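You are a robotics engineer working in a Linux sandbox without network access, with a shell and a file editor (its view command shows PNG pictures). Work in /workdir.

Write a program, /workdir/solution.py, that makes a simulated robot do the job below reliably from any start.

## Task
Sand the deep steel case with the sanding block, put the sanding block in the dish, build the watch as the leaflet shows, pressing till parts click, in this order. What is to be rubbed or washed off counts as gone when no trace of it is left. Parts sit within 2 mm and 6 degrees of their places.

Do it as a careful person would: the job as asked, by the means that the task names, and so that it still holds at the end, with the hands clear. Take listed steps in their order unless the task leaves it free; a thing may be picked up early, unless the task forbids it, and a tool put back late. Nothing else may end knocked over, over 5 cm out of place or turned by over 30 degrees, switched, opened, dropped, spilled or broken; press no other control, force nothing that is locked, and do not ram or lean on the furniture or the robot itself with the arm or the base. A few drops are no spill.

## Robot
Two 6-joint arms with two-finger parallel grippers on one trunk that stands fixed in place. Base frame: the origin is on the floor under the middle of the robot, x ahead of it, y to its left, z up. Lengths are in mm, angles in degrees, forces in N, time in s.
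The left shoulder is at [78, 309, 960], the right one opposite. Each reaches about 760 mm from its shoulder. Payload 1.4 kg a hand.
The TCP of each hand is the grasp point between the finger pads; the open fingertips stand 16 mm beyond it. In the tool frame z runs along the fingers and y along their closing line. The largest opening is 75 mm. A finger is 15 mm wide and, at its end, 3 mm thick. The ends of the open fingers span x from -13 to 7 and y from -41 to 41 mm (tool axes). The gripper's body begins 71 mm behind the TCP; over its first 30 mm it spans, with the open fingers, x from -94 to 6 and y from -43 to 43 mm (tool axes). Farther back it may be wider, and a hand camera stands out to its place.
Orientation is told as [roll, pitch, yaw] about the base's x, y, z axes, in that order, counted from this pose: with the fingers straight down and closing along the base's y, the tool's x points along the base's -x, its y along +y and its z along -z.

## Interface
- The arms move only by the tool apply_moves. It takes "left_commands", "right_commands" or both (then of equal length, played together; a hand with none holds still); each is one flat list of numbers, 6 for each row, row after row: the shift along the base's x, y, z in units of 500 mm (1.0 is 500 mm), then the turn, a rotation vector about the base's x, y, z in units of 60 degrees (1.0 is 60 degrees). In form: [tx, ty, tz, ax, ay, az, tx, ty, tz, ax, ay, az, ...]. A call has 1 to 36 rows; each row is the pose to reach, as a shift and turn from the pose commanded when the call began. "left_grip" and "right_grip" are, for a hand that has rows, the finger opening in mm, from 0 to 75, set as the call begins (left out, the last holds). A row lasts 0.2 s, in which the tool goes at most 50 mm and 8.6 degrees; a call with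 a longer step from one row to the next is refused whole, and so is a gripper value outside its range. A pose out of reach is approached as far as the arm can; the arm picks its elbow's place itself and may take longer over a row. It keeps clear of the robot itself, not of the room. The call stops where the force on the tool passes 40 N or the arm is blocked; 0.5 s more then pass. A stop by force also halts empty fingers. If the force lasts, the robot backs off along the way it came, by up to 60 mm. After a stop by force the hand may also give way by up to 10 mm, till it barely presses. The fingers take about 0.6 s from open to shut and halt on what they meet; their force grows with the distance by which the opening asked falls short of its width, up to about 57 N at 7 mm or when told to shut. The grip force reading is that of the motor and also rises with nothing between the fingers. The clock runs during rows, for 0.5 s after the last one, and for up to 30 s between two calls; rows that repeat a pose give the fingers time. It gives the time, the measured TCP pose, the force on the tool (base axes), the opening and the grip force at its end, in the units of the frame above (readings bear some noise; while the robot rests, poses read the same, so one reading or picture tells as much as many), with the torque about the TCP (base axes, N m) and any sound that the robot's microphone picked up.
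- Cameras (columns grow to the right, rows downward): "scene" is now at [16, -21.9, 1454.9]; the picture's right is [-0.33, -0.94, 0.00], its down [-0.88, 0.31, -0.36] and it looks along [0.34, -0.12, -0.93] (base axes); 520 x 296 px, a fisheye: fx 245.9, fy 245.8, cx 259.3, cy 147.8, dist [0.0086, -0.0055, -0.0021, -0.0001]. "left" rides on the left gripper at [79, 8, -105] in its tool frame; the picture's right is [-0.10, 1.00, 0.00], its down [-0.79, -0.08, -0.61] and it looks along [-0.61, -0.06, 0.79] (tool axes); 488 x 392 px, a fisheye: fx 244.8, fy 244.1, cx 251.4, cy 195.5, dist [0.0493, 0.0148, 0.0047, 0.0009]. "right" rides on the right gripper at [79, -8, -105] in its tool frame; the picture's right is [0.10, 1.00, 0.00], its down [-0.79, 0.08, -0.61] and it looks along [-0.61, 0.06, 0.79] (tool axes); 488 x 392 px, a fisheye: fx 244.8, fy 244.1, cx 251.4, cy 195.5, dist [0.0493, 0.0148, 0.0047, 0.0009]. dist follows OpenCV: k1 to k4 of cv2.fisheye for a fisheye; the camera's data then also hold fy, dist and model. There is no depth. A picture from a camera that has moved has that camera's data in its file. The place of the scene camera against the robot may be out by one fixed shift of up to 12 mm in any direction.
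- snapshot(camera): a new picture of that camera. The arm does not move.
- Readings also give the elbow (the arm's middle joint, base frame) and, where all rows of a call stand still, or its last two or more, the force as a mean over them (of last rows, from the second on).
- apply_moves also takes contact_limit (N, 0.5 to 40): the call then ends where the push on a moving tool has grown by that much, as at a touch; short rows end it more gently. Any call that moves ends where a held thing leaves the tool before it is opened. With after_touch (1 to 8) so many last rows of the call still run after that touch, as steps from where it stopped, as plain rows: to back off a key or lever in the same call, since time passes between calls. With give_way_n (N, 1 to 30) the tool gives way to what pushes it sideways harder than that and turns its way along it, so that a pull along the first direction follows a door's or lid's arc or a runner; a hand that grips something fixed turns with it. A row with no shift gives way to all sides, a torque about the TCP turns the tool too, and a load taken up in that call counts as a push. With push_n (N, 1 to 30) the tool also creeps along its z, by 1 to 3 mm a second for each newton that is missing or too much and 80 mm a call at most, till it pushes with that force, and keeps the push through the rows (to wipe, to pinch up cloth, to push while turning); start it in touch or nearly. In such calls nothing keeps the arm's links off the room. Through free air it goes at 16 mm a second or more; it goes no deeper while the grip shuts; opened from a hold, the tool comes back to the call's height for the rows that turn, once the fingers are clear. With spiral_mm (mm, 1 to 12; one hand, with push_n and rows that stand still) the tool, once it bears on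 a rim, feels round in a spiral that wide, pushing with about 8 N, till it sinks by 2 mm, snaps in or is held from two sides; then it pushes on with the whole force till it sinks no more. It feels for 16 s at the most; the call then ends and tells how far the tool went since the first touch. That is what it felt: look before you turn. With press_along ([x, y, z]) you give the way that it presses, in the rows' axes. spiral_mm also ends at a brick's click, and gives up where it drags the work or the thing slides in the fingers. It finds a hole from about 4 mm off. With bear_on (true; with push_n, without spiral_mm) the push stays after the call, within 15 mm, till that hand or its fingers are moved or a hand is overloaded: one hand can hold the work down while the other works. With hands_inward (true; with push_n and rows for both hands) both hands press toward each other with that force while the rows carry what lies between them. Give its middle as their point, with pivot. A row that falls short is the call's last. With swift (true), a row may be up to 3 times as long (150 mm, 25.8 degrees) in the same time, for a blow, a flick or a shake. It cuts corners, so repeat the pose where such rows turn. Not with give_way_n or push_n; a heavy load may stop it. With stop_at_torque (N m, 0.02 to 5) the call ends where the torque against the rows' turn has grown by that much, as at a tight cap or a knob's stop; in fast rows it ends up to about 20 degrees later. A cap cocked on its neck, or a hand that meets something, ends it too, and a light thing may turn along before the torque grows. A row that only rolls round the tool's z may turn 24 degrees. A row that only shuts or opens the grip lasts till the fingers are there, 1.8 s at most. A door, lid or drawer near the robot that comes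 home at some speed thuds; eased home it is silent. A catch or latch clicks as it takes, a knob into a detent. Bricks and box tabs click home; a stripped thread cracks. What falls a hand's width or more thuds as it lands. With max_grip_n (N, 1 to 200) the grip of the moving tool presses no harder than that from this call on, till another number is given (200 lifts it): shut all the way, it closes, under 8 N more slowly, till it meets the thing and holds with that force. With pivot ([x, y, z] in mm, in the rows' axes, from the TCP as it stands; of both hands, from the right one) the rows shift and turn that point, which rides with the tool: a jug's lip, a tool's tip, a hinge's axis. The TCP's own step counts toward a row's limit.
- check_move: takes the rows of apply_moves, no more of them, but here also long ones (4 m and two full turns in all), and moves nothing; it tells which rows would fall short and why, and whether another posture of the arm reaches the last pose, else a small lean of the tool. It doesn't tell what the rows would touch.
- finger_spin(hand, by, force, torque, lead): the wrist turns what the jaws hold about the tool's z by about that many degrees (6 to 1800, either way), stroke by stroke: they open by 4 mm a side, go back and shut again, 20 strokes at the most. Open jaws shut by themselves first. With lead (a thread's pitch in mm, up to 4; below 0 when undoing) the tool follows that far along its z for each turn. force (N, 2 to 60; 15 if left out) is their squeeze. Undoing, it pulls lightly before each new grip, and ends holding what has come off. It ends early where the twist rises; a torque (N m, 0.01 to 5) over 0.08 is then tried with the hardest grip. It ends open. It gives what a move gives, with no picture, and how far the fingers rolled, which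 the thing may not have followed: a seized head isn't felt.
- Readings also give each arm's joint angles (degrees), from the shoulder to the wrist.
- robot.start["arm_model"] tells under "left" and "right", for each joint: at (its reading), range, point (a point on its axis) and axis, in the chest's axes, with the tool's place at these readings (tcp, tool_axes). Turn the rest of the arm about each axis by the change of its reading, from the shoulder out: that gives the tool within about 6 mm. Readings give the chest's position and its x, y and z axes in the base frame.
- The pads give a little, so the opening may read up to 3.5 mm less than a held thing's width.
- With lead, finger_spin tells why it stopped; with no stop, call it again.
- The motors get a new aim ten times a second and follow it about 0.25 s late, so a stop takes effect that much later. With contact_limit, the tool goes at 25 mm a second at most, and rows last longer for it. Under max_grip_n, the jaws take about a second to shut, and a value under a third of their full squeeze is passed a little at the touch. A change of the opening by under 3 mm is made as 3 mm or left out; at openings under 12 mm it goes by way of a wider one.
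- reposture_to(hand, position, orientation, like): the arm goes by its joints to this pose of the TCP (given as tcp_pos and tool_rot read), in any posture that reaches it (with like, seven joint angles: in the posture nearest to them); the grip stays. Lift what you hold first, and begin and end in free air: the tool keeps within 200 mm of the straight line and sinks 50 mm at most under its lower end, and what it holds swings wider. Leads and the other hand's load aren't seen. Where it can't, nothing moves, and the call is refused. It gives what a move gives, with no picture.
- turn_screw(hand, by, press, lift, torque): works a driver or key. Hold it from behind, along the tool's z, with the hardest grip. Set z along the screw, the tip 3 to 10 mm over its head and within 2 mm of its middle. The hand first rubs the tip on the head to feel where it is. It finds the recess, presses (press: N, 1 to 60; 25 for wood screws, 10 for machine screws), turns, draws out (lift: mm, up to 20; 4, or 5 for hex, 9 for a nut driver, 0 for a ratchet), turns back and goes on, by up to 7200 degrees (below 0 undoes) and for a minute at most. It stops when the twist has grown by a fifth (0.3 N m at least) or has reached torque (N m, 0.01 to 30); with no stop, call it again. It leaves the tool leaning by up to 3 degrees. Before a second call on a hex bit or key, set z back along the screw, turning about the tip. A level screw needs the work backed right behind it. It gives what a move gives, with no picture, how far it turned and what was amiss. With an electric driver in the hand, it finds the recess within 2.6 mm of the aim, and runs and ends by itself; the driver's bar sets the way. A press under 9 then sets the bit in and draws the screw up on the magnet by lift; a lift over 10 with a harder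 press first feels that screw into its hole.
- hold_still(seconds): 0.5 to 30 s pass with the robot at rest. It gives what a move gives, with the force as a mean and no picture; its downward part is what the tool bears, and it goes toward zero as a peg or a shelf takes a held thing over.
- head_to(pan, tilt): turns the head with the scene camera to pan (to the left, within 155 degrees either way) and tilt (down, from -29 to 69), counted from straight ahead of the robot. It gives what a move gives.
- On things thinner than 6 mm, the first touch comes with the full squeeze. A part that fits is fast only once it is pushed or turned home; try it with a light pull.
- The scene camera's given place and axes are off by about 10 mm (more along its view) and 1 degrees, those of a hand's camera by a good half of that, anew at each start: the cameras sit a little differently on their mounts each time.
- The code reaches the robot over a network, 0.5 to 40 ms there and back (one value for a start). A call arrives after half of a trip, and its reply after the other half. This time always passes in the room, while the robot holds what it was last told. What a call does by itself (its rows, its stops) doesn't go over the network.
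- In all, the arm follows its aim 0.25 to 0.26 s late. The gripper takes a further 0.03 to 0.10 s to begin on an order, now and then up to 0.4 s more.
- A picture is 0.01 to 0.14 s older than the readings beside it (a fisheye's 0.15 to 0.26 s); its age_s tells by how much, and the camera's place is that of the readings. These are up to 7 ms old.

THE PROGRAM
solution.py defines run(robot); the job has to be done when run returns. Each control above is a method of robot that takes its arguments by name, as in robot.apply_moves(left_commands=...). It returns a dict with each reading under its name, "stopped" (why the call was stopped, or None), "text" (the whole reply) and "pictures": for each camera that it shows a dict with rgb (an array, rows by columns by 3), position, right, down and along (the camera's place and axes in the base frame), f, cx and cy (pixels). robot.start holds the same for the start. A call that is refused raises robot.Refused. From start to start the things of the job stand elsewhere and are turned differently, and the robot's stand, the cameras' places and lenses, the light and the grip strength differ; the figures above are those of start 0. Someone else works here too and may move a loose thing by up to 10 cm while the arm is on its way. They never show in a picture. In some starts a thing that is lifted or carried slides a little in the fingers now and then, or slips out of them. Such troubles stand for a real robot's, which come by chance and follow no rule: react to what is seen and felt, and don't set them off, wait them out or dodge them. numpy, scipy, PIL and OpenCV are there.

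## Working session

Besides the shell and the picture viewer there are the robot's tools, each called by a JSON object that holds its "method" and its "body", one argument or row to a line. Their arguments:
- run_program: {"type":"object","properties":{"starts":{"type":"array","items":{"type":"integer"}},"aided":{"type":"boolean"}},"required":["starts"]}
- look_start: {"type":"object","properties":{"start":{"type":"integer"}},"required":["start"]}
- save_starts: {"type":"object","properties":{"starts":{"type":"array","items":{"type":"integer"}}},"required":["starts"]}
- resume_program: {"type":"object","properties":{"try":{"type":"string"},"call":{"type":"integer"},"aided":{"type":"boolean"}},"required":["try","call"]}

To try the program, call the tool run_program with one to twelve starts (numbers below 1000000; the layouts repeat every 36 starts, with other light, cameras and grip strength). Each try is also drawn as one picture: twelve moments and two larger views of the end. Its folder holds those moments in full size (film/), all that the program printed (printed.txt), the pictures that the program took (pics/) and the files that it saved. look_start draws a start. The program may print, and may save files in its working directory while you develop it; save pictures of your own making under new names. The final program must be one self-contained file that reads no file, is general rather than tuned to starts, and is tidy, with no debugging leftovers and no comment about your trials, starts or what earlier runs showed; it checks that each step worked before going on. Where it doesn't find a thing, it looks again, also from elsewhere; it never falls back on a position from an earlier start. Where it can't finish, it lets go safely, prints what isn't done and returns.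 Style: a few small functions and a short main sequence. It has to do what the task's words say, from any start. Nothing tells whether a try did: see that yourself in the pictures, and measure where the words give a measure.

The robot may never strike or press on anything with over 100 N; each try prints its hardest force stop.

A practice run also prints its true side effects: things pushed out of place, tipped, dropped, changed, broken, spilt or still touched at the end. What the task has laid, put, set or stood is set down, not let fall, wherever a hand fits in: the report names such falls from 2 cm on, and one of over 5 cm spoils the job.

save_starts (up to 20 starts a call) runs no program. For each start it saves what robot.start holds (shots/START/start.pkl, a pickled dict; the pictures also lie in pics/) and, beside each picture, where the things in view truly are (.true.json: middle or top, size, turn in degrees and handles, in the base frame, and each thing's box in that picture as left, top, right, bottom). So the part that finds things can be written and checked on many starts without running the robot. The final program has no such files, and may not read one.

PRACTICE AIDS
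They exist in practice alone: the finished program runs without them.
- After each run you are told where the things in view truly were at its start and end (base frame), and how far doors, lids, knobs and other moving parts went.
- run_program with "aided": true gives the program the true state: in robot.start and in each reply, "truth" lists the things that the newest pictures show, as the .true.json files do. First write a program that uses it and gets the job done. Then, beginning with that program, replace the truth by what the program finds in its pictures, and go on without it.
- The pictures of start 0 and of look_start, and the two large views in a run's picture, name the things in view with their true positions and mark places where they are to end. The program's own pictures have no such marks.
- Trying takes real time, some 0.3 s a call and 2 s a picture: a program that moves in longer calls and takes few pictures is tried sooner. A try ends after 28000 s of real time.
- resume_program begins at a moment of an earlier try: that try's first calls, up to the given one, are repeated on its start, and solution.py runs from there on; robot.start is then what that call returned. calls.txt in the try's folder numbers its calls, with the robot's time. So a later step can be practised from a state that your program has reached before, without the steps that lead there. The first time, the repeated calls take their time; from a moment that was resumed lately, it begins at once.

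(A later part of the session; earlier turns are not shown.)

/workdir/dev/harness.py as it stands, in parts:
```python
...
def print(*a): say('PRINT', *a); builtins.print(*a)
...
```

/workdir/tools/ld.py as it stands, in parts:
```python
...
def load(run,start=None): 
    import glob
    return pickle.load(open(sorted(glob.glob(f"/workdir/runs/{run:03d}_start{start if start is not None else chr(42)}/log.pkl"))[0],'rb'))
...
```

```bash
cd /workdir && python3 - <<'E'
import pickle
L=pickle.load(open('runs/068_start305/log.pkl','rb'))
for i in range(41,72):
    e=L[i]; t=e['truth']
    print(i,round(e['clock']),e['tag'][-40:],[(n[:5],t[n]['centre'],t[n]['yaw']) for n in ('dial movement','deep steel case') if n in t and 'centre' in t[n]])
E
awk '$1>=733 && $1<=762' runs/068_start305/log.txt | cut -c1-160 | grep arrive
```

```text
41 528 p_in/lay_on_case/lay_on_case/land/settle [('dial ', [571.0, 0.0, 777.0], -90.0), ('deep ', [572.0, 0.0, 768.0], -90.0)]
42 533 fit_dial/drop_in/lay_on_case/lay_on_case [('dial ', [570.0, 0.0, 768.0], -88.0), ('deep ', [572.0, 0.0, 768.0], -90.0)]
43 545 fit_dial/drop_in/look_at [('dial ', [570.0, 0.0, 768.0], -88.0), ('deep ', [572.0, 0.0, 768.0], -90.0)]
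44 551 fit_dial/look_at [('dial ', [570.0, 0.0, 768.0], -88.0), ('deep ', [572.0, 0.0, 768.0], -90.0)]
45 565 lay_on_case/lay_on_case/fetch/take/hover [('dial ', [570.0, 0.0, 768.0], -88.0), ('deep ', [572.0, 0.0, 768.0], -90.0)]
46 576 ay_on_case/lay_on_case/fetch/take/settle [('dial ', [570.0, 0.0, 768.0], -88.0), ('deep ', [572.0, 0.0, 768.0], -90.0)]
47 587 ay_on_case/lay_on_case/fetch/take/settle [('dial ', [570.0, 0.0, 768.0], -88.0), ('deep ', [572.0, 0.0, 768.0], -90.0)]
48 592 cover/lay_on_case/lay_on_case/fetch/take [('dial ', [570.0, 0.0, 768.0], -88.0), ('deep ', [572.0, 0.0, 768.0], -90.0)]
49 603 on_case/lay_on_case/fetch/set_aside/land [('dial ', [570.0, 0.0, 768.0], -88.0), ('deep ', [572.0, 0.0, 768.0], -90.0)]
50 610 /lay_on_case/fetch/set_aside/land/settle [('dial ', [570.0, 0.0, 768.0], -88.0), ('deep ', [572.0, 0.0, 768.0], -90.0)]
51 616 /lay_on_case/fetch/set_aside/land/settle [('dial ', [570.0, 0.0, 768.0], -88.0), ('deep ', [572.0, 0.0, 768.0], -90.0)]
52 634 lay_on_case/lay_on_case/fetch/take/hover [('dial ', [570.0, 0.0, 768.0], -88.0), ('deep ', [572.0, 0.0, 768.0], -90.0)]
53 642 ay_on_case/lay_on_case/fetch/take/settle [('dial ', [570.0, 0.0, 768.0], -88.0), ('deep ', [572.0, 0.0, 768.0], -90.0)]
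54 649 ay_on_case/lay_on_case/fetch/take/settle [('dial ', [570.0, 0.0, 768.0], -88.0), ('deep ', [572.0, 0.0, 768.0], -90.0)]
55 656 ay_on_case/lay_on_case/fetch/take/settle [('dial ', [570.0, 0.0, 768.0], -88.0), ('deep ', [572.0, 0.0, 768.0], -90.0)]
56 660 cover/lay_on_case/lay_on_case/fetch/take [('dial ', [570.0, 0.0, 768.0], -88.0), ('deep ', [572.0, 0.0, 768.0], -90.0)]
57 677 on_case/lay_on_case/fetch/set_aside/land [('dial ', [570.0, 0.0, 768.0], -88.0), ('deep ', [572.0, 0.0, 768.0], -90.0)]
58 684 /lay_on_case/fetch/set_aside/land/settle [('dial ', [570.0, 0.0, 768.0], -88.0), ('deep ', [572.0, 0.0, 768.0], -90.0)]
59 691 /lay_on_case/fetch/set_aside/land/settle [('dial ', [570.0, 0.0, 768.0], -88.0), ('deep ', [572.0, 0.0, 768.0], -90.0)]
60 700 lay_on_case/lay_on_case/fetch/take/hover [('dial ', [570.0, 0.0, 768.0], -88.0), ('deep ', [572.0, 0.0, 768.0], -90.0)]
61 708 ay_on_case/lay_on_case/fetch/take/settle [('dial ', [570.0, 0.0, 768.0], -88.0), ('deep ', [572.0, 0.0, 768.0], -90.0)]
62 714 ay_on_case/lay_on_case/fetch/take/settle [('dial ', [570.0, 0.0, 768.0], -88.0), ('deep ', [572.0, 0.0, 768.0], -90.0)]
63 719 cover/lay_on_case/lay_on_case/fetch/take [('dial ', [570.0, 0.0, 768.0], -88.0), ('deep ', [572.0, 0.0, 768.0], -90.0)]
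64 734 fit_cover/lay_on_case/lay_on_case/land [('dial ', [570.0, 0.0, 768.0], -88.0), ('deep ', [572.0, 0.0, 768.0], -90.0)]
65 741 over/lay_on_case/lay_on_case/land/settle [('dial ', [570.0, 0.0, 768.0], -88.0), ('deep ', [572.0, 0.0, 768.0], -90.0)]
66 748 over/lay_on_case/lay_on_case/land/settle [('dial ', [570.0, 0.0, 768.0], -88.0), ('deep ', [572.0, 0.0, 768.0], -90.0)]
67 760 over/lay_on_case/lay_on_case/land/settle [('dial ', [570.0, -1.0, 768.0], -87.0), ('deep ', [573.0, 0.0, 768.0], -86.0)]
68 765 fit_cover/lay_on_case/lay_on_case [('dial ', [570.0, -1.0, 768.0], -97.0), ('deep ', [572.0, 0.0, 768.0], -89.0)]
69 771 fit_cover/click_in/press/press [('dial ', [570.0, -1.0, 768.0], -97.0), ('deep ', [572.0, 0.0, 768.0], -89.0)]
70 778 fit_cover/click_in/press/press/settle [('dial ', [570.0, -1.0, 768.0], -97.0), ('deep ', [572.0, 0.0, 768.0], -89.0)]
71 785 fit_cover/click_in/press/press/settle [('dial ', [570.0, -1.0, 768.0], -97.0), ('deep ', [572.0, 0.0, 768.0], -89.0)]
 739.7      arrive [-0.3 0.2 -2.2] F [-0.8, 0.0, 0.8]
 746.5      arrive [0.2 0.4 -0.7] F [-2.2, 2.0, -0.1]
 753.3      arrive [-0.4 -0.3 -1.5] F [-0.3, 0.6, -0.6]
 758.7      arrive [1 -0.4 0.3] F [3.3, -0.6, -0.3]
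```

```bash
cd /workdir && python3 - <<'E'
import pickle,cv2,numpy as np
L=pickle.load(open('runs/068_start305/log.pkl','rb'))
ims=[]
for i in (65,66,67,68):
    im=np.asarray(L[i]['pic']['rgb'])[:,:,::-1]
    c=im[110:290,160:340]; ims.append(cv2.resize(c,None,fx=2.6,fy=2.6,interpolation=cv2.INTER_CUBIC))
    print(i,{n:(t.get('centre'),t.get('tilt'),t.get('foot_top_z')) for n,t in L[i]['truth'].items() if n[:4] in('deep','dial','dome','move')})
cv2.imwrite('v/a.png',np.vstack([np.hstack(ims[:2]),np.hstack(ims[2:])]))
E
```

```text
65 {'deep steel case': ([572.0, 0.0, 768.0], 0, [762.0, 773.0]), 'movement ring': ([570.0, 0.0, 767.0], 0, [764.0, 769.0]), 'dial movement': ([570.0, 0.0, 768.0], 0, [764.0, 771.0]), 'domed watch glass': ([571.0, 1.0, 784.0], 1, [781.0, 786.0])}
66 {'deep steel case': ([572.0, 0.0, 768.0], 0, [762.0, 773.0]), 'movement ring': ([570.0, 0.0, 767.0], 0, [764.0, 769.0]), 'dial movement': ([570.0, 0.0, 768.0], 0, [764.0, 771.0]), 'domed watch glass': ([571.0, 1.0, 778.0], 1, [775.0, 781.0])}
67 {'deep steel case': ([573.0, 0.0, 768.0], 0, [762.0, 773.0]), 'movement ring': ([570.0, -1.0, 767.0], 0, [764.0, 769.0]), 'dial movement': ([570.0, -1.0, 768.0], 0, [764.0, 771.0]), 'domed watch glass': ([572.0, -1.0, 778.0], 1, [776.0, 781.0])}
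68 {'deep steel case': ([572.0, 0.0, 768.0], 0, [762.0, 773.0]), 'movement ring': ([570.0, -1.0, 767.0], 0, [764.0, 769.0]), 'dial movement': ([570.0, -1.0, 768.0], 0, [764.0, 771.0]), 'domed watch glass': ([570.0, 0.0, 776.0], 0, [773.0, 778.0])}
```

View /workdir/v/a.png

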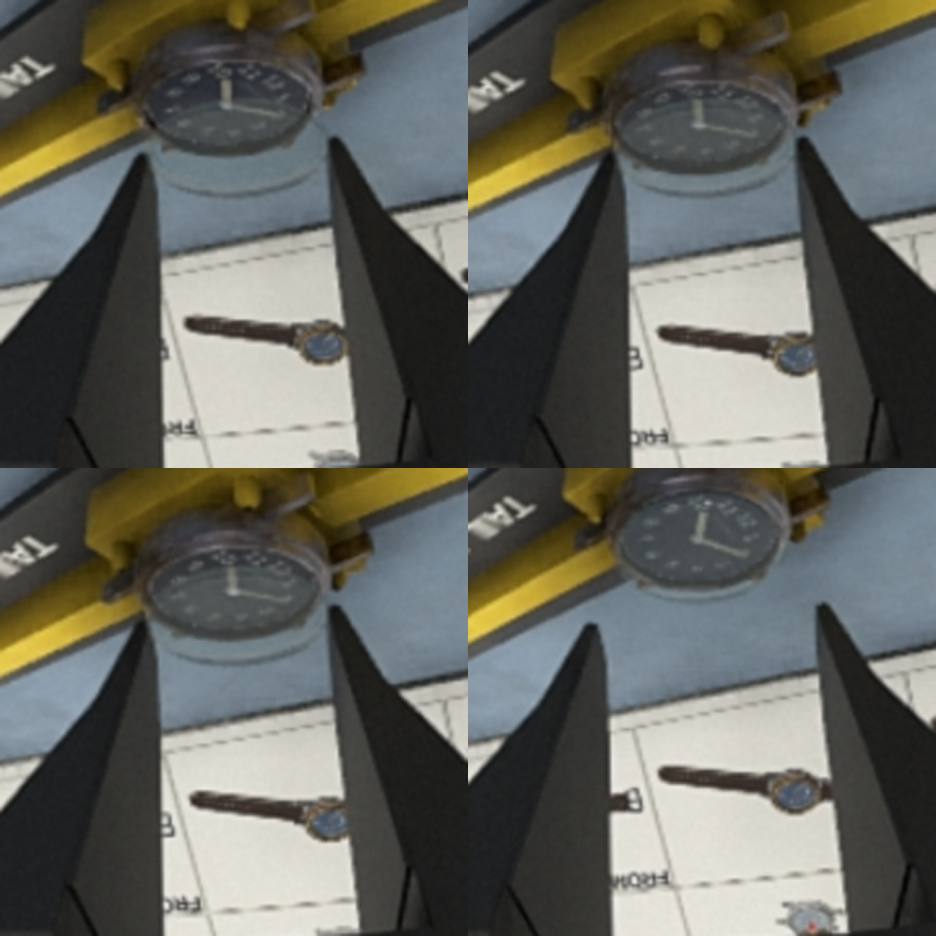

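```bash
cd /workdir && cat > dev/dy1.py <<'E'
import pickle,glob,sys,numpy as np
for f in sorted(glob.glob('/workdir/runs/0*/log.pkl')):
    run=int(f.split('/')[-2][:3])
    if run<int(sys.argv[1]): continue
    try: L=pickle.load(open(f,'rb'))
    except Exception as e: continue
    prev=None; out=[]; first=None
    for i,e in enumerate(L):
        t=e['truth']; d=t.get('dial movement'); c=t.get('deep steel case')
        if not d or not c or 'centre' not in d or 'centre' not in c: continue
        if abs(d['centre'][2]-768)>1.1 or np.hypot(*np.subtract(d['centre'],c['centre'])[:2])>5: prev=None; continue
        rel=(d['yaw']-c['yaw']+180)%360-180
        if first is None: first=rel
        if prev is not None and abs(rel-prev)>=2: out.append(f"#{i} {prev:.0f}->{rel:.0f} {'/'.join(dict.fromkeys(e['tag'].split('/')))[-45:]}")
        prev=rel
    if first is not None: print(f.split('/')[-2],first,prev,out)
E
python3 dev/dy1.py 45 2>&1 | cut -c1-250
```

```text
051_start306 12.0 3.0 ['#31 12->3 fit_dial/look_at']
052_start291 0.0 0.0 []
052_start293 0.0 0.0 []
052_start294 0.0 0.0 []
052_start305 -1.0 -1.0 []
052_start307 5.0 3.0 ['#111 4->2 fit_cover/lay_on_case']
052_start322 1.0 0.0 []
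053_start307 5.0 9.0 ['#16 5->8 fit_cover']
055_start291 0.0 -18.0 ['#44 0->4 fit_cover/lay_on_case/fetch/take/hover', '#86 2->-19 fit_strap/lay_on_case/land/settle']
055_start293 0.0 None []
055_start294 1.0 0.0 []
055_start305 1.0 0.0 ['#57 1->-4 fit_cover/lay_on_case/land/settle', '#117 -3->-1 fit_strap/click_in/press/settle']
055_start307 0.0 -2.0 ['#90 0->-2 fit_strap/lay_on_case']
055_start320 1.0 -1.0 []
056_start291 0.0 1.0 []
056_start292 1.0 1.0 []
056_start293 1.0 1.0 []
056_start297 0.0 -1.0 ['#82 1->-1 fit_strap/lay_on_case']
056_start305 0.0 1.0 ['#91 2->-3 fit_strap/lay_on_case/land/settle', '#97 -2->1 fit_strap/straighten/look_at']
056_start307 1.0 2.0 []
057_start291 1.0 1.0 []
057_start292 0.0 3.0 ['#89 -2->3 fit_cover/lay_on_case']
057_start305 2.0 2.0 []
057_start319 0.0 1.0 []
057_start321 0.0 0.0 []
058_start292 -3.0 -2.0 []
058_start305 0.0 2.0 []
058_start307 1.0 1.0 []
058_start310 0.0 0.0 []
059_start291 0.0 0.0 []
059_start292 -1.0 0.0 []
059_start305 0.0 0.0 []
059_start307 -1.0 0.0 []
059_start310 0.0 0.0 []
059_start318 0.0 1.0 []
060_start310 0.0 -1.0 []
062_start324 0.0 -1.0 []
062_start327 0.0 0.0 []
062_start330 1.0 -3.0 ['#99 1->-3 fit_cover/click_in/press']
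062_start333 0.0 1.0 []
068_start305 2.0 -8.0 ['#67 2->-1 fit_cover/lay_on_case/land/settle', '#68 -1->-8 fit_cover/lay_on_case']
068_start307 2.0 1.0 []
068_start310 1.0 0.0 ['#47 1->-1 fit_cover/lay_on_case/land/settle']
068_start315 -1.0 -1.0 ['#45 -1->3 fit_cover/lay_on_case/land/settle', '#46 3->-1 fit_cover/lay_on_case/land/settle']
068_start324 3.0 2.0 []
068_start327 0.0 0.0 []
```

```bash
cd /workdir && cat > dev/dy2.py <<'E'
import pickle,glob,sys,numpy as np
for f in sorted(glob.glob('/workdir/runs/0*/log.pkl')):
    run=int(f.split('/')[-2][:3])
    if run<int(sys.argv[1]): continue
    try: L=pickle.load(open(f,'rb'))
    except Exception as e: continue
    def g(e,n):
        t=e['truth'].get(n); return t if t and 'centre' in t else None
    out=[]
    for i,e in enumerate(L[:-1]):
        if e['load'] in('glass','bezel') and L[i+1]['load'] is None and 'set_aside' not in e['tag'] and 'settle' in e['tag']:
            nm={'glass':'domed watch glass','bezel':'fluted bezel'}[e['load']]; j=i
            while 'settle' in L[j-1]['tag'] and L[j-1]['load']: j-=1
            seq=[]
            for k in range(j,i+2):
                d,c,p=g(L[k],'dial movement'),g(L[k],'deep steel case'),g(L[k],nm)
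                if d and c and p: seq.append(f"z{p['foot_top_z'][0]-740:.0f} c{c['yaw']+90:.0f} d{d['yaw']-c['yaw']:.0f}")
            lean=-np.degrees(np.arcsin(e['pose'][2,0]*0+(e['read'][2,0])))
            out.append(f"{e['load'][0]} l{lean:.0f}: "+', '.join(seq[1:] if len(seq)>2 and seq[0].split()[1:]==seq[1].split()[1:] else seq))
    if out: print(f.split('/')[-2][:3]+f.split('/')[-2][9:],' | '.join(out))
E
python3 dev/dy2.py 52 2>&1 | cut -c1-220
```

```text
052291 g l26: z37 c2 d0, z35 c1 d0, z33 c1 d0 | b l27: z38 c2 d-1, z38 c2 d-1, z32 c2 d0
052293 g l10: z35 c-4 d0, z33 c-4 d0 | b l10: z38 c-4 d0, z32 c-4 d0
052294 g l9: z37 c0 d0, z33 c0 d0 | b l8: z36 c0 d0, z32 c0 d0
052305 g l26: z36 c0 d-1, z33 c0 d-1
052307 g l27: z37 c1 d4, z33 c1 d4 | b l25: z39 c1 d4, z32 c0 d2
052322 g l24: z36 c0 d1, z33 c0 d1 | b l11: z38 c0 d1, z32 c0 d1
055291 g l25: z37 c0 d0, z33 c0 d0 | b l25: z37 c-8 d4, z32 c-8 d4
055293 g l7: z38 c0 d0, z33 c0 d0 | b l10: z36 c5 d-8, z21 c5 d-8 | b l17: z21 c268 d-21, z21 c268 d-27 | b l9: z22 c250 d-26, z22 c252 d-26 | b l7: z-5 c154 d-24, z-4 c150 d-20
055294 g l9: z38 c0 d1, z33 c0 d1 | b l8: z38 c0 d1, z37 c0 d1, z32 c0 d1
055305 g l26: z36 c-4 d-4, z33 c-2 d-4 | b l27: z37 c-2 d-4, z32 c-3 d-3
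055307 g l26: z38 c0 d0, z33 c0 d-1 | b l31: z38 c-2 d0, z38 c-3 d0, z25 c-3 d0
055320 g l8: z38 c0 d1, z33 c0 d1 | b l8: z36 c0 d1, z32 c0 d1
056291 g l26: z36 c0 d0, z33 c0 d0 | b l26: z39 c0 d0, z32 c0 d0
056292 g l10: z38 c0 d1, z37 c0 d1, z33 c0 d1 | b l8: z35 c0 d1, z32 c0 d1
056293 g l11: z37 c0 d1, z33 c0 d1 | b l12: z38 c0 d1, z32 c0 d1
056297 g l15: z36 c0 d0, z33 c0 d0 | b l9: z36 c0 d0, z32 c0 d0
056305 g l25: z34 c0 d0, z35 c0 d0, z34 c-1 d1, z33 c-1 d1 | b l27: z37 c-1 d1, z32 c-1 d1
056307 g l26: z37 c0 d1, z38 c0 d1, z33 c0 d1 | b l26: z38 c0 d1, z30 c0 d1
057291 g l26: z36 c0 d1, z33 c0 d1 | b l26: z34 c0 d1, z37 c0 d1, z32 c0 d1
057292 g l10: z37 c0 d0, z33 c0 d0 | b l4: z39 c0 d0, z25 c0 d0 | b l-11: z33 c-1 d-2, z32 c-1 d3
057305 g l26: z36 c-1 d2, z33 c-1 d2 | b l27: z38 c-1 d2, z32 c-1 d2
057319 g l6: z36 c0 d0, z33 c0 d0 | b l7: z39 c0 d0, z37 c0 d0, z32 c0 d0
057321 g l6: z37 c0 d0, z36 c0 d0, z33 c0 d0 | b l6: z37 c0 d0, z32 c0 d0
058292 g l11: z38 c0 d-3, z33 c0 d-3 | b l7: z35 c0 d-3, z35 c0 d-3, z35 c0 d-3, z32 c0 d-3
058305 g l26: z34 c0 d0, z37 c0 d0, z33 c0 d0 | b l27: z37 c-1 d0, z38 c-1 d0, z32 c-1 d0
058307 g l26: z37 c0 d1, z33 c0 d1 | b l32: z38 c0 d1, z32 c0 d1
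058310 g l24: z37 c0 d0, z36 c0 d0, z33 c0 d0 | b l23: z37 c0 d0, z32 c0 d0
059291 g l26: z37 c-8 d0, z37 c-8 d0, z36 c-8 d0, z33 c-8 d0 | b l26: z38 c-7 d-1, z38 c-7 d-1, z32 c-7 d-1
059292 g l10: z38 c6 d-1, z33 c6 d-1 | b l2: z38 c5 d-1, z38 c5 d-1, z32 c5 d-1
059305 g l26: z36 c-5 d0, z33 c-5 d0 | b l27: z37 c-2 d0, z32 c-2 d0
059307 g l26: z37 c8 d-1, z36 c8 d-1, z33 c8 d-1 | b l26: z38 c7 d0, z36 c7 d0, z36 c7 d0, z32 c7 d0
059310 g l24: z36 c-8 d0, z33 c-7 d-1 | b l24: z37 c-7 d0, z32 c-7 d0
059318 g l21: z36 c-8 d0, z33 c-8 d1 | b l15: z36 c-8 d1, z38 c-8 d1, z32 c-8 d1
062324 g l27: z35 c2 d0, z36 c2 d0, z33 c2 d0 | b l22: z37 c2 d0, z32 c2 d0
062327 g l26: z36 c-8 d0, z33 c-8 d0 | b l27: z37 c-7 d-1, z32 c-7 d0
062330 g l9: z44 c-6 d1, z33 c-4 d-3 | b l7: z38 c-4 d-3, z32 c-4 d-3
062333 g l7: z37 c7 d0, z37 c7 d0, z37 c7 d0, z33 c6 d1 | b l5: z38 c6 d1, z32 c6 d1
068305 g l26: z35 c0 d2, z36 c4 d-1, z33 c1 d-8 | b l27: z37 c1 d-8, z37 c1 d-8, z32 c1 d-8
068307 g l26: z37 c0 d2, z33 c0 d1 | b l27: z37 c0 d1, z32 c0 d1
068310 g l24: z42 c0 d1, z34 c1 d-1, z33 c1 d-1 | b l24: z40 c1 d-1, z38 c1 d-1, z32 c1 d0
068315 g l23: z44 c0 d-1, z35 c2 d3, z34 c1 d-1, z33 c3 d0, z33 c3 d0 | b l24: z37 c3 d0, z32 c3 d0
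068324 g l27: z35 c-1 d3, z36 c-1 d2, z36 c-1 d2, z33 c-1 d2 | b l22: z36 c-1 d2, z32 c-1 d2
068327 g l26: z37 c0 d0, z33 c0 d0 | b l27: z37 c0 d0, z32 c0 d0
```

```bash
cd /workdir && for s in 310 315 324; do echo == $s; awk '/STEP 7/{f=1} /> click_in glass/{f=0} f' runs/068_start$s/log.txt | grep "look #\|arrive\|grip\|> " | sed 's/  */ /g' | cut -c1-215 | tail -n 22; done
```

```text
== 310
 434.9 > fit_cover glass 5 8 @256
 434.9 > take glass 0.00 [] @256
 450.2 look #41 left (-129.5 186.8 44.2 y-89.7 t19.6) holder 0.89 shift [-0.4 -0.3 -0.6]
 456.5 arrive [-1.7 0.3 -1.2] F [-1.5, -0.8, -0.1]
 457.6 look #42 left (-128.5 189.5 25.7 y-89.8 t19.5) holder 0.85 shift [0 0 0]
 463.2 arrive [0.2 -0.8 -0.9] F [-1.2, 0.7, 0.5]
 464.3 look #43 left (-126.7 189.2 18.5 y-89.9 t19.3) holder 0.78 shift [0.2 0.8 0]
 466.0 grip 0 -> 39.2 drift [0 0 0.8]
 468.7 look #44 left (-129.0 189.6 34.7 y-89.8 t19.2) holder 0.90 shift [0.1 -0 0.1] | load q 0.89 d [-0.1 -0 0.3][-0.3 -0.3 0] at (-129.1 193.1 31.5 y-0.0 t0.7) T[-130 190 32..37 y-93 t0] E[0.7 3.1 -0.9]
 468.7 > land left case (0.0 0.0 14.8 y60.0 t0.0) [0.80 0.80 1.60] @278
 484.5 look #45 left (3.1 2.0 49.6 y-29.8 t19.6) holder 0.89 shift [-1 2.6 -0] | load q 0.34 d [-0 -0 0][-0.1 -0 -0] at (-0.0 3.7 46.4 y60.0 t0.3) T[0 4 46..52 y-33 t1] E[-0.2 -0.3 -0.0]
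 490.1 arrive [0.1 0.1 -0.5] F [1.5, 0.1, -0.7]
 491.3 look #46 left (3.8 -1.0 46.0 y-29.1 t19.8) holder 0.92 shift [0 0.5 -0.2] | load q 0.39 d [0.1 -0.1 0.1][-0 0.1 -0] at (0.8 0.6 42.8 y60.7 t0.3) T[1 0 42..48 y-33 t1] E[-0.4 0.6 0.4]
 496.9 arrive [-0.2 0.6 -2.2] F [-7.1, 3.6, -0.8]
 502.2 arrive [-1 -0.6 -0.3] F [-4.1, 2.5, 0.2]
 507.8 arrive [0.1 -0.3 -2.1] F [4.5, -0.8, 0.9]
 509.0 look #47 left (4.0 -1.9 37.7 y-29.8 t19.8) holder 0.90 shift [-0 0.1 0.1] | load q 0.43 d [0 -0 0.1][-0 0 0] at (1.1 -0.2 34.6 y60.0 t0.1) T[1 0 34..40 y-33 t1] E[-0.1 -0.2 0.2]
 509.0 > let_go left @305
 510.6 grip 48 -> 48.2 drift [0.4 0.2 1.2]
 514.1 look #48 left (3.8 -2.2 65.1 y-29.8 t20.1) holder 0.94 shift [-1.1 -0.1 0.5]
== 315
 429.8 look #39 left (-142.7 236.1 44.6 y-90.0 t24.9) holder 0.90 shift [-1 -0.4 -0.6]
 436.1 arrive [1.9 -1.1 0.6] F [0.1, 1.5, 1.5]
 437.2 look #40 left (-139.7 236.3 27.6 y-90.1 t24.6) holder 0.86 shift [-0.3 -0.4 -0.2]
 442.9 arrive [-0.7 0.2 0.3] F [3.5, 0.7, -0.4]
 444.0 look #41 left (-141.7 237.2 20.0 y-90.0 t24.2) holder 0.90 shift [-0.1 -0.1 -0.2]
 445.7 grip 0 -> 38.8 drift [-1.5 0.2 -0.9]
 448.4 look #42 left (-143.4 237.5 36.5 y-90.0 t24.3) holder 0.88 shift [-0.1 -0.1 0.1] | load q 0.71 d [0.1 0.2 -0.4][-0 0 -0] at (-143.3 241.0 33.4 y0.0 t0.4) T[-143 241 34..39 y-99 t0] E[-0.5 0.0 -1.0]
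 448.4 > land left case (0.0 0.0 14.8 y60.0 t0.0) [0.80 0.80 1.60] @258
 463.6 look #43 left (3.7 0.6 48.6 y-30.1 t24.4) holder 0.93 shift [1 1 0.2] | load q 0.55 d [0.5 0.5 -2.2][0.4 -0.1 -0] at (0.5 3.1 43.4 y59.9 t0.7) T[1 2 42..48 y-41 t1] E[-0.7 1.1 1.0]
 469.3 arrive [0.5 -0.5 1.2] F [-1.4, 0.4, 0.5]
 470.4 look #44 left (4.3 -2.6 50.2 y-30.4 t25.2) holder 0.92 shift [0.2 0.2 0.2] | load q 0.53 d [-0 -0 0][0 0.1 -0] at (1.2 -0.2 44.9 y59.6 t0.3) T[2 -1 44..49 y-41 t1] E[-1.0 0.8 1.5]
 476.1 arrive [0.4 0.8 -1.6] F [3.2, -1.5, 0.5]
 481.5 arrive [-0.3 0.3 -1.7] F [-1.8, 1.6, 0.3]
 486.9 arrive [1 0.7 -0.2] F [-2.2, 1.3, -0.2]
 488.1 look #45 left (4.4 -1.7 41.4 y-30.4 t24.9) holder 0.92 shift [-0.2 0 -0.2] | load q 0.50 d [0.1 0.1 -0.1][-0.3 0.1 0] at (1.2 0.8 35.9 y59.6 t0.3) T[2 0 35..40 y-41 t0] E[-1.0 0.9 0.5]
 493.9 arrive [-0.3 0.4 -1.1] F [-1.3, 1.1, -0.5]
 495.1 look #46 left (2.7 -2.7 40.5 y-28.4 t24.5) holder 0.93 shift [0.1 0.2 -0.3] | load q 0.47 d [-0.2 -0 0][0.2 -0.1 0] at (-0.7 -0.4 35.2 y61.7 t0.4) T[0 -1 34..40 y-39 t2] E[-0.9 0.6 0.8]
 500.8 arrive [-0.2 0.2 -0.6] F [9.6, -4.1, -1.0]
 501.9 look #47 left (3.3 -2.6 40.5 y-29.2 t24.2) holder 0.91 shift [-0 0.5 -0.8] | load q 0.63 d [0.2 -0.1 -0.3][1.7 -1 -0] at (0.0 -0.1 34.8 y60.8 t2.5) T[0 -1 33..41 y-40 t4] E[-0.1 0.8 0.4]
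 501.9 > let_go left @297
 503.5 grip 48 -> 47.9 drift [-0.2 1.4 -2.7]
 507.1 look #48 left (1.8 -1.6 59.5 y-29.2 t23.8) holder 0.92 shift [-0.3 -0.8 -0.1]
== 324
 719.3 arrive [-0.3 1.1 1.4] F [-0.5, -0.8, -0.2]
 724.5 arrive [0 -0.1 -1.4] F [1.5, 1.0, -1.4]
 729.8 arrive [0.6 0.9 2.2] F [-0.7, -1.5, 0.6]
 730.9 look #63 right (-87.7 234.6 26.3 y45.0 t30.9) holder 0.27 shift [-0 0.1 -0]
 736.3 arrive [-0.2 0.7 2.4] F [-0.4, -0.9, -1.4]
 741.4 arrive [-1.1 0.1 0.4] F [-0.1, -0.5, 0.4]
 742.5 look #64 right (-89.8 232.9 24.7 y44.8 t30.3) holder 0.29 shift [-0 -0 0.1]
 744.2 grip 0 -> 38.5 drift [0.7 -0.2 1.8]
 746.8 look #65 right (-90.5 231.0 37.2 y44.8 t29.7) holder 0.38 shift [0 0 0] | load q 0.87 d [0.1 -0.1 0.2][0.4 -0.1 -0] at (-92.3 229.0 30.7 y-0.0 t0.5) T[-91 225 27..33 y-103 t1] E[-1.5 4.0 3.3]
 746.8 > land right case (0.0 0.0 14.8 y-0.0 t0.0) [0.80 0.80 1.60] @474
 756.7 look #66 right (0.3 1.9 46.1 y44.1 t28.5) holder 0.93 shift [-1.1 -0.5 0.1] | load q 0.84 d [0 0 0][0.1 -0 0] at (-1.6 -0.1 39.7 y-0.7 t0.9) T[-2 0 39..46 y-104 t2] E[0.3 -0.1 0.3]
 762.5 arrive [-0.7 0.7 -0.4] F [-1.7, 0.1, -0.5]
 763.6 look #67 right (2.3 2.8 50.0 y44.9 t29.2) holder 0.93 shift [0 0.2 0.4] | load q 0.76 d [0 0.1 0][0 0.1 0] at (0.6 0.8 43.5 y-0.0 t0.2) T[0 1 43..49 y-103 t1] E[0.4 -0.2 0.1]
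 769.2 arrive [0.7 0.2 -0.6] F [-1.2, 0.6, 0.5]
 770.3 look #68 right (3.9 1.6 42.2 y44.4 t29.1) holder 0.92 shift [0.1 -0.3 -0.2] | load q 0.69 d [0 0 -0][0 0.1 0] at (2.2 -0.3 35.7 y-0.5 t0.3) T[2 0 35..41 y-104 t1] E[0.0 -0.3 0.3]
 775.9 arrive [0.5 -0.3 -0.3] F [-3.3, -0.3, -0.1]
 777.0 look #69 right (3.4 1.7 43.0 y44.5 t29.4) holder 0.91 shift [0.1 0.2 0.3] | load q 0.72 d [-0 0.1 -0][-0 -0 0] at (1.7 -0.1 36.5 y-0.4 t0.1) T[2 0 36..42 y-103 t1] E[-0.5 -0.1 0.1]
 782.6 arrive [0.5 0.1 -0.2] F [-1.6, -0.5, 0.5]
 783.7 look #70 right (2.5 1.2 42.8 y44.6 t29.3) holder 0.92 shift [-0.1 -0.2 0] | load q 0.84 d [0.1 -0 -0][0.1 0 0] at (0.8 -0.6 36.3 y-0.3 t0.0) T[1 0 36..42 y-103 t1] E[-0.3 -0.6 -0.1]
 783.7 > let_go right @504
 785.3 grip 48 -> 47.5 drift [0.1 0.4 0.2]
 788.9 look #71 right (0.7 0.2 62.1 y44.5 t28.9) holder 0.93 shift [0.1 -0.2 -0.3]
```

```bash
cd /workdir && cat dev/s9.py; for r in 58 59 60 62 68; do python3 dev/s9.py $r; done 2>&1 | cut -c1-200
```

```text
import glob,re,sys
for f in sorted(glob.glob('/workdir/runs/0*/log.txt')):
    run=int(f.split('/')[-2][:3])
    if run<int(sys.argv[1]): continue
    L=open(f).read().split('\n')
    for i,l in enumerate(L):
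        m=re.search(r'> press (buckle|tail)',l)
        if not m: continue
        n=m[1]; j=next((k for k in range(i,len(L)) if 'TR after' in L[k]),None)
        if j is None: continue
        def y(l,w):
            m=re.search(w+r' (-?\d+),(-?\d+) y(-?\d+)',l); return m and int(m[3])+90
        b=L[i-1]; a=L[j]; lk=[x for x in L[i:j] if ' look #' in x]
        if not lk or None in (y(b,'case'),y(b,n),y(a,'case'),y(a,n)): continue
        m=re.search(r'#\d+ (\w+) \((\S+) (\S+) (\S+) y(\S+) t(\S+)\)',lk[-1]); st=[re.search(r'stage (\d+)',x)[1] for x in L[i:j] if ' stage ' in x]
        print(f.split('/')[-2][1:].replace('_start','/'),n[0],m[1][0],f'x{float(m[2]):.1f} yaw{float(m[5]):.0f} t{float(m[6]):.0f}',f"c{y(b,'case')}>{y(a,'case')} s{y(b,n)}>{y(a,n)} rel {y(b,n)-y(b,'case')}>{y(a,n)-y(a,'case')}",st[-1:] and st[-1],re.search(r'clicks (\d)',a)[1])
58/305 b l x0.4 yaw-12 t30 c-1>-3 s-1>-3 rel 0>0 38 1
58/305 t r x8.2 yaw-14 t29 c-1>-1 s-2>-2 rel -1>-1 38 1
58/310 b l x6.5 yaw5 t21 c-1>-2 s-3>-5 rel -2>-3 38 1
58/310 t r x4.4 yaw-8 t30 c-2>-4 s-3>-5 rel -1>-1 38 1
59/291 b l x7.7 yaw12 t21 c0>-1 s0>1 rel 0>2 38 1
59/291 t r x8.8 yaw-13 t30 c-1>-4 s-1>-4 rel 0>0 38 1
59/292 b r x7.3 yaw12 t21 c0>0 s0>0 rel 0>0 38 1
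59/292 t r x3.8 yaw-0 t17 c0>-1 s0>0 rel 0>1 11 1
59/305 b l x0.4 yaw-12 t29 c0>-1 s-2>-4 rel -2>-3 38 1
59/305 t r x8.2 yaw-12 t30 c0>0 s1>1 rel 1>1 38 1
59/307 b l x6.6 yaw7 t30 c1>6 s0>5 rel -1>-1 38 1
59/307 t r x8.7 yaw-12 t21 c0>0 s0>0 rel 0>0 38 1
59/310 b l x7.1 yaw6 t21 c0>0 s0>0 rel 0>0 5 1
59/310 t r x7.5 yaw-13 t29 c0>-8 s0>-8 rel 0>0 38 1
59/318 b r x8.7 yaw11 t25 c0>-1 s0>0 rel 0>1 38 1
59/318 t r x4.6 yaw-1 t17 c-1>-1 s-1>-1 rel 0>0 11 1
62/324 b r x6.3 yaw6 t34 c0>0 s0>0 rel 0>0 5 1
62/324 t r x8.7 yaw-12 t21 c0>0 s0>0 rel 0>0 11 1
62/327 b l x9.3 yaw12 t21 c0>-1 s-1>-1 rel -1>0 38 1
62/327 t r x7.7 yaw-13 t29 c-1>-2 s-1>-2 rel 0>0 11 1
62/330 b l x-0.9 yaw-13 t18 c-1>-1 s0>0 rel 1>1 18 1
62/330 t l x6.8 yaw-13 t18 c-1>-1 s-1>-1 rel 0>0 11 1
62/333 b l x3.5 yaw0 t18 c0>2 s1>3 rel 1>1 38 1
62/333 t l x7.9 yaw-10 t21 c2>2 s2>2 rel 0>0 18 1
68/305 b l x2.8 yaw2 t29 c1>-1 s2>3 rel 1>4 38 0
68/305 b l x6.8 yaw13 t27 c-1>-3 s3>1 rel 4>4 38 1
68/305 t r x4.3 yaw-1 t29 c0>0 s-1>-1 rel -1>-1 38 1
68/307 b r x8.7 yaw12 t34 c0>0 s-1>-1 rel -1>-1 38 1
68/307 t r x8.4 yaw-12 t21 c0>0 s0>0 rel 0>0 11 1
68/310 b l x5.9 yaw0 t21 c1>0 s5>4 rel 4>4 38 1
68/310 t r x7.0 yaw-7 t29 c0>-2 s-1>-3 rel -1>-1 38 1
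68/315 b l x6.7 yaw13 t21 c2>2 s3>4 rel 1>2 38 1
68/315 t r x5.7 yaw-4 t30 c2>1 s2>1 rel 0>0 38 1
68/324 b r x6.4 yaw14 t30 c1>1 s2>2 rel 1>1 11 1
68/324 t r x7.6 yaw-11 t21 c1>1 s0>0 rel -1>-1 11 1
68/327 b l x6.9 yaw6 t21 c1>0 s4>4 rel 3>4 38 1
68/327 t r x4.1 yaw-0 t30 c0>0 s-2>-2 rel -2>-2 11 1
59/291 b l x7.7 yaw12 t21 c0>-1 s0>1 rel 0>2 38 1
59/291 t r x8.8 yaw-13 t30 c-1>-4 s-1>-4 rel 0>0 38 1
59/292 b r x7.3 yaw12 t21 c0>0 s0>0 rel 0>0 38 1
59/292 t r x3.8 yaw-0 t17 c0>-1 s0>0 rel 0>1 11 1
59/305 b l x0.4 yaw-12 t29 c0>-1 s-2>-4 rel -2>-3 38 1
59/305 t r x8.2 yaw-12 t30 c0>0 s1>1 rel 1>1 38 1
59/307 b l x6.6 yaw7 t30 c1>6 s0>5 rel -1>-1 38 1
59/307 t r x8.7 yaw-12 t21 c0>0 s0>0 rel 0>0 38 1
59/310 b l x7.1 yaw6 t21 c0>0 s0>0 rel 0>0 5 1
59/310 t r x7.5 yaw-13 t29 c0>-8 s0>-8 rel 0>0 38 1
59/318 b r x8.7 yaw11 t25 c0>-1 s0>0 rel 0>1 38 1
59/318 t r x4.6 yaw-1 t17 c-1>-1 s-1>-1 rel 0>0 11 1
62/324 b r x6.3 yaw6 t34 c0>0 s0>0 rel 0>0 5 1
62/324 t r x8.7 yaw-12 t21 c0>0 s0>0 rel 0>0 11 1
62/327 b l x9.3 yaw12 t21 c0>-1 s-1>-1 rel -1>0 38 1
62/327 t r x7.7 yaw-13 t29 c-1>-2 s-1>-2 rel 0>0 11 1
62/330 b l x-0.9 yaw-13 t18 c-1>-1 s0>0 rel 1>1 18 1
62/330 t l x6.8 yaw-13 t18 c-1>-1 s-1>-1 rel 0>0 11 1
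62/333 b l x3.5 yaw0 t18 c0>2 s1>3 rel 1>1 38 1
62/333 t l x7.9 yaw-10 t21 c2>2 s2>2 rel 0>0 18 1
68/305 b l x2.8 yaw2 t29 c1>-1 s2>3 rel 1>4 38 0
68/305 b l x6.8 yaw13 t27 c-1>-3 s3>1 rel 4>4 38 1
68/305 t r x4.3 yaw-1 t29 c0>0 s-1>-1 rel -1>-1 38 1
68/307 b r x8.7 yaw12 t34 c0>0 s-1>-1 rel -1>-1 38 1
68/307 t r x8.4 yaw-12 t21 c0>0 s0>0 rel 0>0 11 1
68/310 b l x5.9 yaw0 t21 c1>0 s5>4 rel 4>4 38 1
68/310 t r x7.0 yaw-7 t29 c0>-2 s-1>-3 rel -1>-1 38 1
68/315 b l x6.7 yaw13 t21 c2>2 s3>4 rel 1>2 38 1
68/315 t r x5.7 yaw-4 t30 c2>1 s2>1 rel 0>0 38 1
68/324 b r x6.4 yaw14 t30 c1>1 s2>2 rel 1>1 11 1
68/324 t r x7.6 yaw-11 t21 c1>1 s0>0 rel -1>-1 11 1
68/327 b l x6.9 yaw6 t21 c1>0 s4>4 rel 3>4 38 1
68/327 t r x4.1 yaw-0 t30 c0>0 s-2>-2 rel -2>-2 11 1
62/324 b r x6.3 yaw6 t34 c0>0 s0>0 rel 0>0 5 1
62/324 t r x8.7 yaw-12 t21 c0>0 s0>0 rel 0>0 11 1
62/327 b l x9.3 yaw12 t21 c0>-1 s-1>-1 rel -1>0 38 1
62/327 t r x7.7 yaw-13 t29 c-1>-2 s-1>-2 rel 0>0 11 1
62/330 b l x-0.9 yaw-13 t18 c-1>-1 s0>0 rel 1>1 18 1
62/330 t l x6.8 yaw-13 t18 c-1>-1 s-1>-1 rel 0>0 11 1
62/333 b l x3.5 yaw0 t18 c0>2 s1>3 rel 1>1 38 1
62/333 t l x7.9 yaw-10 t21 c2>2 s2>2 rel 0>0 18 1
68/305 b l x2.8 yaw2 t29 c1>-1 s2>3 rel 1>4 38 0
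68/305 b l x6.8 yaw13 t27 c-1>-3 s3>1 rel 4>4 38 1
68/305 t r x4.3 yaw-1 t29 c0>0 s-1>-1 rel -1>-1 38 1
68/307 b r x8.7 yaw12 t34 c0>0 s-1>-1 rel -1>-1 38 1
68/307 t r x8.4 yaw-12 t21 c0>0 s0>0 rel 0>0 11 1
68/310 b l x5.9 yaw0 t21 c1>0 s5>4 rel 4>4 38 1
68/310 t r x7.0 yaw-7 t29 c0>-2 s-1>-3 rel -1>-1 38 1
68/315 b l x6.7 yaw13 t21 c2>2 s3>4 rel 1>2 38 1
68/315 t r x5.7 yaw-4 t30 c2>1 s2>1 rel 0>0 38 1
68/324 b r x6.4 yaw14 t30 c1>1 s2>2 rel 1>1 11 1
68/324 t r x7.6 yaw-11 t21 c1>1 s0>0 rel -1>-1 11 1
68/327 b l x6.9 yaw6 t21 c1>0 s4>4 rel 3>4 38 1
68/327 t r x4.1 yaw-0 t30 c0>0 s-2>-2 rel -2>-2 11 1
62/324 b r x6.3 yaw6 t34 c0>0 s0>0 rel 0>0 5 1
62/324 t r x8.7 yaw-12 t21 c0>0 s0>0 rel 0>0 11 1
62/327 b l x9.3 yaw12 t21 c0>-1 s-1>-1 rel -1>0 38 1
62/327 t r x7.7 yaw-13 t29 c-1>-2 s-1>-2 rel 0>0 11 1
62/330 b l x-0.9 yaw-13 t18 c-1>-1 s0>0 rel 1>1 18 1
62/330 t l x6.8 yaw-13 t18 c-1>-1 s-1>-1 rel 0>0 11 1
62/333 b l x3.5 yaw0 t18 c0>2 s1>3 rel 1>1 38 1
62/333 t l x7.9 yaw-10 t21 c2>2 s2>2 rel 0>0 18 1
68/305 b l x2.8 yaw2 t29 c1>-1 s2>3 rel 1>4 38 0
68/305 b l x6.8 yaw13 t27 c-1>-3 s3>1 rel 4>4 38 1
68/305 t r x4.3 yaw-1 t29 c0>0 s-1>-1 rel -1>-1 38 1
68/307 b r x8.7 yaw12 t34 c0>0 s-1>-1 rel -1>-1 38 1
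68/307 t r x8.4 yaw-12 t21 c0>0 s0>0 rel 0>0 11 1
68/310 b l x5.9 yaw0 t21 c1>0 s5>4 rel 4>4 38 1
68/310 t r x7.0 yaw-7 t29 c0>-2 s-1>-3 rel -1>-1 38 1
68/315 b l x6.7 yaw13 t21 c2>2 s3>4 rel 1>2 38 1
68/315 t r x5.7 yaw-4 t30 c2>1 s2>1 rel 0>0 38 1
68/324 b r x6.4 yaw14 t30 c1>1 s2>2 rel 1>1 11 1
68/324 t r x7.6 yaw-11 t21 c1>1 s0>0 rel -1>-1 11 1
68/327 b l x6.9 yaw6 t21 c1>0 s4>4 rel 3>4 38 1
68/327 t r x4.1 yaw-0 t30 c0>0 s-2>-2 rel -2>-2 11 1
68/305 b l x2.8 yaw2 t29 c1>-1 s2>3 rel 1>4 38 0
68/305 b l x6.8 yaw13 t27 c-1>-3 s3>1 rel 4>4 38 1
68/305 t r x4.3 yaw-1 t29 c0>0 s-1>-1 rel -1>-1 38 1
68/307 b r x8.7 yaw12 t34 c0>0 s-1>-1 rel -1>-1 38 1
68/307 t r x8.4 yaw-12 t21 c0>0 s0>0 rel 0>0 11 1
68/310 b l x5.9 yaw0 t21 c1>0 s5>4 rel 4>4 38 1
68/310 t r x7.0 yaw-7 t29 c0>-2 s-1>-3 rel -1>-1 38 1
68/315 b l x6.7 yaw13 t21 c2>2 s3>4 rel 1>2 38 1
68/315 t r x5.7 yaw-4 t30 c2>1 s2>1 rel 0>0 38 1
68/324 b r x6.4 yaw14 t30 c1>1 s2>2 rel 1>1 11 1
68/324 t r x7.6 yaw-11 t21 c1>1 s0>0 rel -1>-1 11 1
68/327 b l x6.9 yaw6 t21 c1>0 s4>4 rel 3>4 38 1
68/327 t r x4.1 yaw-0 t30 c0>0 s-2>-2 rel -2>-2 11 1
```

```bash
cd /workdir && for s in 310 327; do echo == $s; awk '/STEP 9/{f=1} /> click_in buckle/{f=0} f' runs/068_start$s/log.txt | awk '/> let_go/{n=NR} {a[NR]=$0} END{for(i=n;i<=NR;i++)print a[i]}' | grep "look #\|grip\|> \|detect buckle\|! " | sed 's/  */ /g' | cut -c1-175 | tail -n 42; done
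```

```text
== 310
 928.6 > let_go left @583
 930.2 grip 30.5 -> 31.0 drift [-0.3 0.1 -0.1]
 933.8 detect buckle strap ok #90 0.57 q 0.38 next [] (0.7 26.7 26.0 y94.2 t4.2) T[-2 69 22..28 y-85 t1] E[-0.7 0.3 0.4 -0.8d]
 933.8 look #90 left (-5.7 85.7 47.5 y93.9 t7.0) holder 0.96 shift [-0 -0.4 0.1]
 933.8 > straighten buckle strap @588
 943.5 look #91 left (9.8 35.3 63.5 y15.2 t24.7) holder 0.94 shift [1 1 0]
== 327
 942.8 > let_go left @572
 944.4 grip 30.5 -> 31.0 drift [0.1 0.3 -0.3]
 948.1 detect buckle strap ok #88 0.47 q 0.62 next [] (0.3 24.5 21.7 y94.1 t0.0) T[-3 67 22..28 y-86 t1] E[0.0 0.1 -1.3 0.1d]
 948.1 look #88 left (-1.2 64.3 57.2 y-85.3 t10.2) holder 0.95 shift [-0 -0.2 0.1]
 948.1 > straighten buckle strap @577
 959.0 look #89 left (7.9 32.6 62.1 y14.9 t24.9) holder 0.97 shift [-0.1 -1.8 0.4]
```

```bash
cd /workdir && for s in 310 327; do echo == $s; awk '/STEP 9/{f=1} /> click_in buckle/{f=0} f' runs/068_start$s/log.txt | tail -n 12 | sed 's/  */ /g' | cut -c1-175; done; grep -c "> align" runs/068*/log.txt; grep "! align" runs/068*/log.txt | cut -c1-150
```

```text
== 310
 921.1 arrive [-0.1 0 -0.7] F [3.0, -0.7, -0.3]
 922.2 look #88 left (-3.8 85.1 26.8 y93.7 t7.2) holder 0.96 shift [-0.2 0.4 -0.3] | load q 0.59 d [-0.1 0 0.2][0 0.1 -0] at (0.6 24.9 30.0 y94.3 t14.1) T[-3 70 24..37 y-86 t1
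 927.5 arrive [-0.5 0.3 -0.9] F [2.5, -1.1, -1.0]
 928.6 look #89 left (-3.7 85.0 26.9 y93.9 t7.2) holder 0.97 shift [0.1 -0 0.1] | load q 0.63 d [0 0 0.1][0.1 0 -0] at (0.8 24.9 30.3 y94.5 t14.0) T[-3 70 24..38 y-86 t13] E[0
 928.6 > let_go left @583
 930.2 grip 30.5 -> 31.0 drift [-0.3 0.1 -0.1]
 933.8 detect buckle strap ok #90 0.57 q 0.38 next [] (0.7 26.7 26.0 y94.2 t4.2) T[-2 69 22..28 y-85 t1] E[-0.7 0.3 0.4 -0.8d]
 933.8 look #90 left (-5.7 85.7 47.5 y93.9 t7.0) holder 0.96 shift [-0 -0.4 0.1]
 933.8 > straighten buckle strap @588
 935.7 regain [0.3 0 -0.6] 1.9
 943.5 look #91 left (9.8 35.3 63.5 y15.2 t24.7) holder 0.94 shift [1 1 0]
 943.5 case (1.3 -0.1 21.7 y0.2 t0.0) T[3 0 22..33 y-89 t0] E[0.3 -0.1 -0.4 -0.8d]
== 327
 925.1 look #86 left (-3.8 65.1 29.4 y-85.2 t9.2) holder 0.92 shift [0.2 0.5 -0] | load q 0.72 d [0.3 -0 0.2][-0.3 -0.2 0.1] at (-0.7 25.3 26.6 y94.8 t0.6) T[-4 68 27..33 y-85
 930.9 arrive [0.1 -0.9 0.8] F [-3.5, 2.4, -0.7]
 936.0 arrive [0.2 -0.4 2.4] F [-0.2, 0.7, 0.9]
 941.6 arrive [0.1 -0.9 0.6] F [2.0, -0.6, 1.1]
 942.8 look #87 left (-2.0 64.3 31.7 y-85.4 t10.0) holder 0.93 shift [0.2 0.3 -0] | load q 0.67 d [0.1 0 0.3][-0.3 0.1 -0.1] at (1.0 24.5 29.6 y94.5 t0.4) T[-2 67 29..36 y-85 
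 942.8 > let_go left @572
 944.4 grip 30.5 -> 31.0 drift [0.1 0.3 -0.3]
 948.1 detect buckle strap ok #88 0.47 q 0.62 next [] (0.3 24.5 21.7 y94.1 t0.0) T[-3 67 22..28 y-86 t1] E[0.0 0.1 -1.3 0.1d]
 948.1 look #88 left (-1.2 64.3 57.2 y-85.3 t10.2) holder 0.95 shift [-0 -0.2 0.1]
 948.1 > straighten buckle strap @577
 959.0 look #89 left (7.9 32.6 62.1 y14.9 t24.9) holder 0.97 shift [-0.1 -1.8 0.4]
 959.0 case (0.5 0.0 21.7 y0.5 t0.0) T[2 0 22..33 y-89 t0] E[0.5 0.0 -0.4 -0.5d]
runs/068_start305/log.txt:3
runs/068_start307/log.txt:5
runs/068_start310/log.txt:2
runs/068_start315/log.txt:2
runs/068_start324/log.txt:4
runs/068_start327/log.txt:1
```

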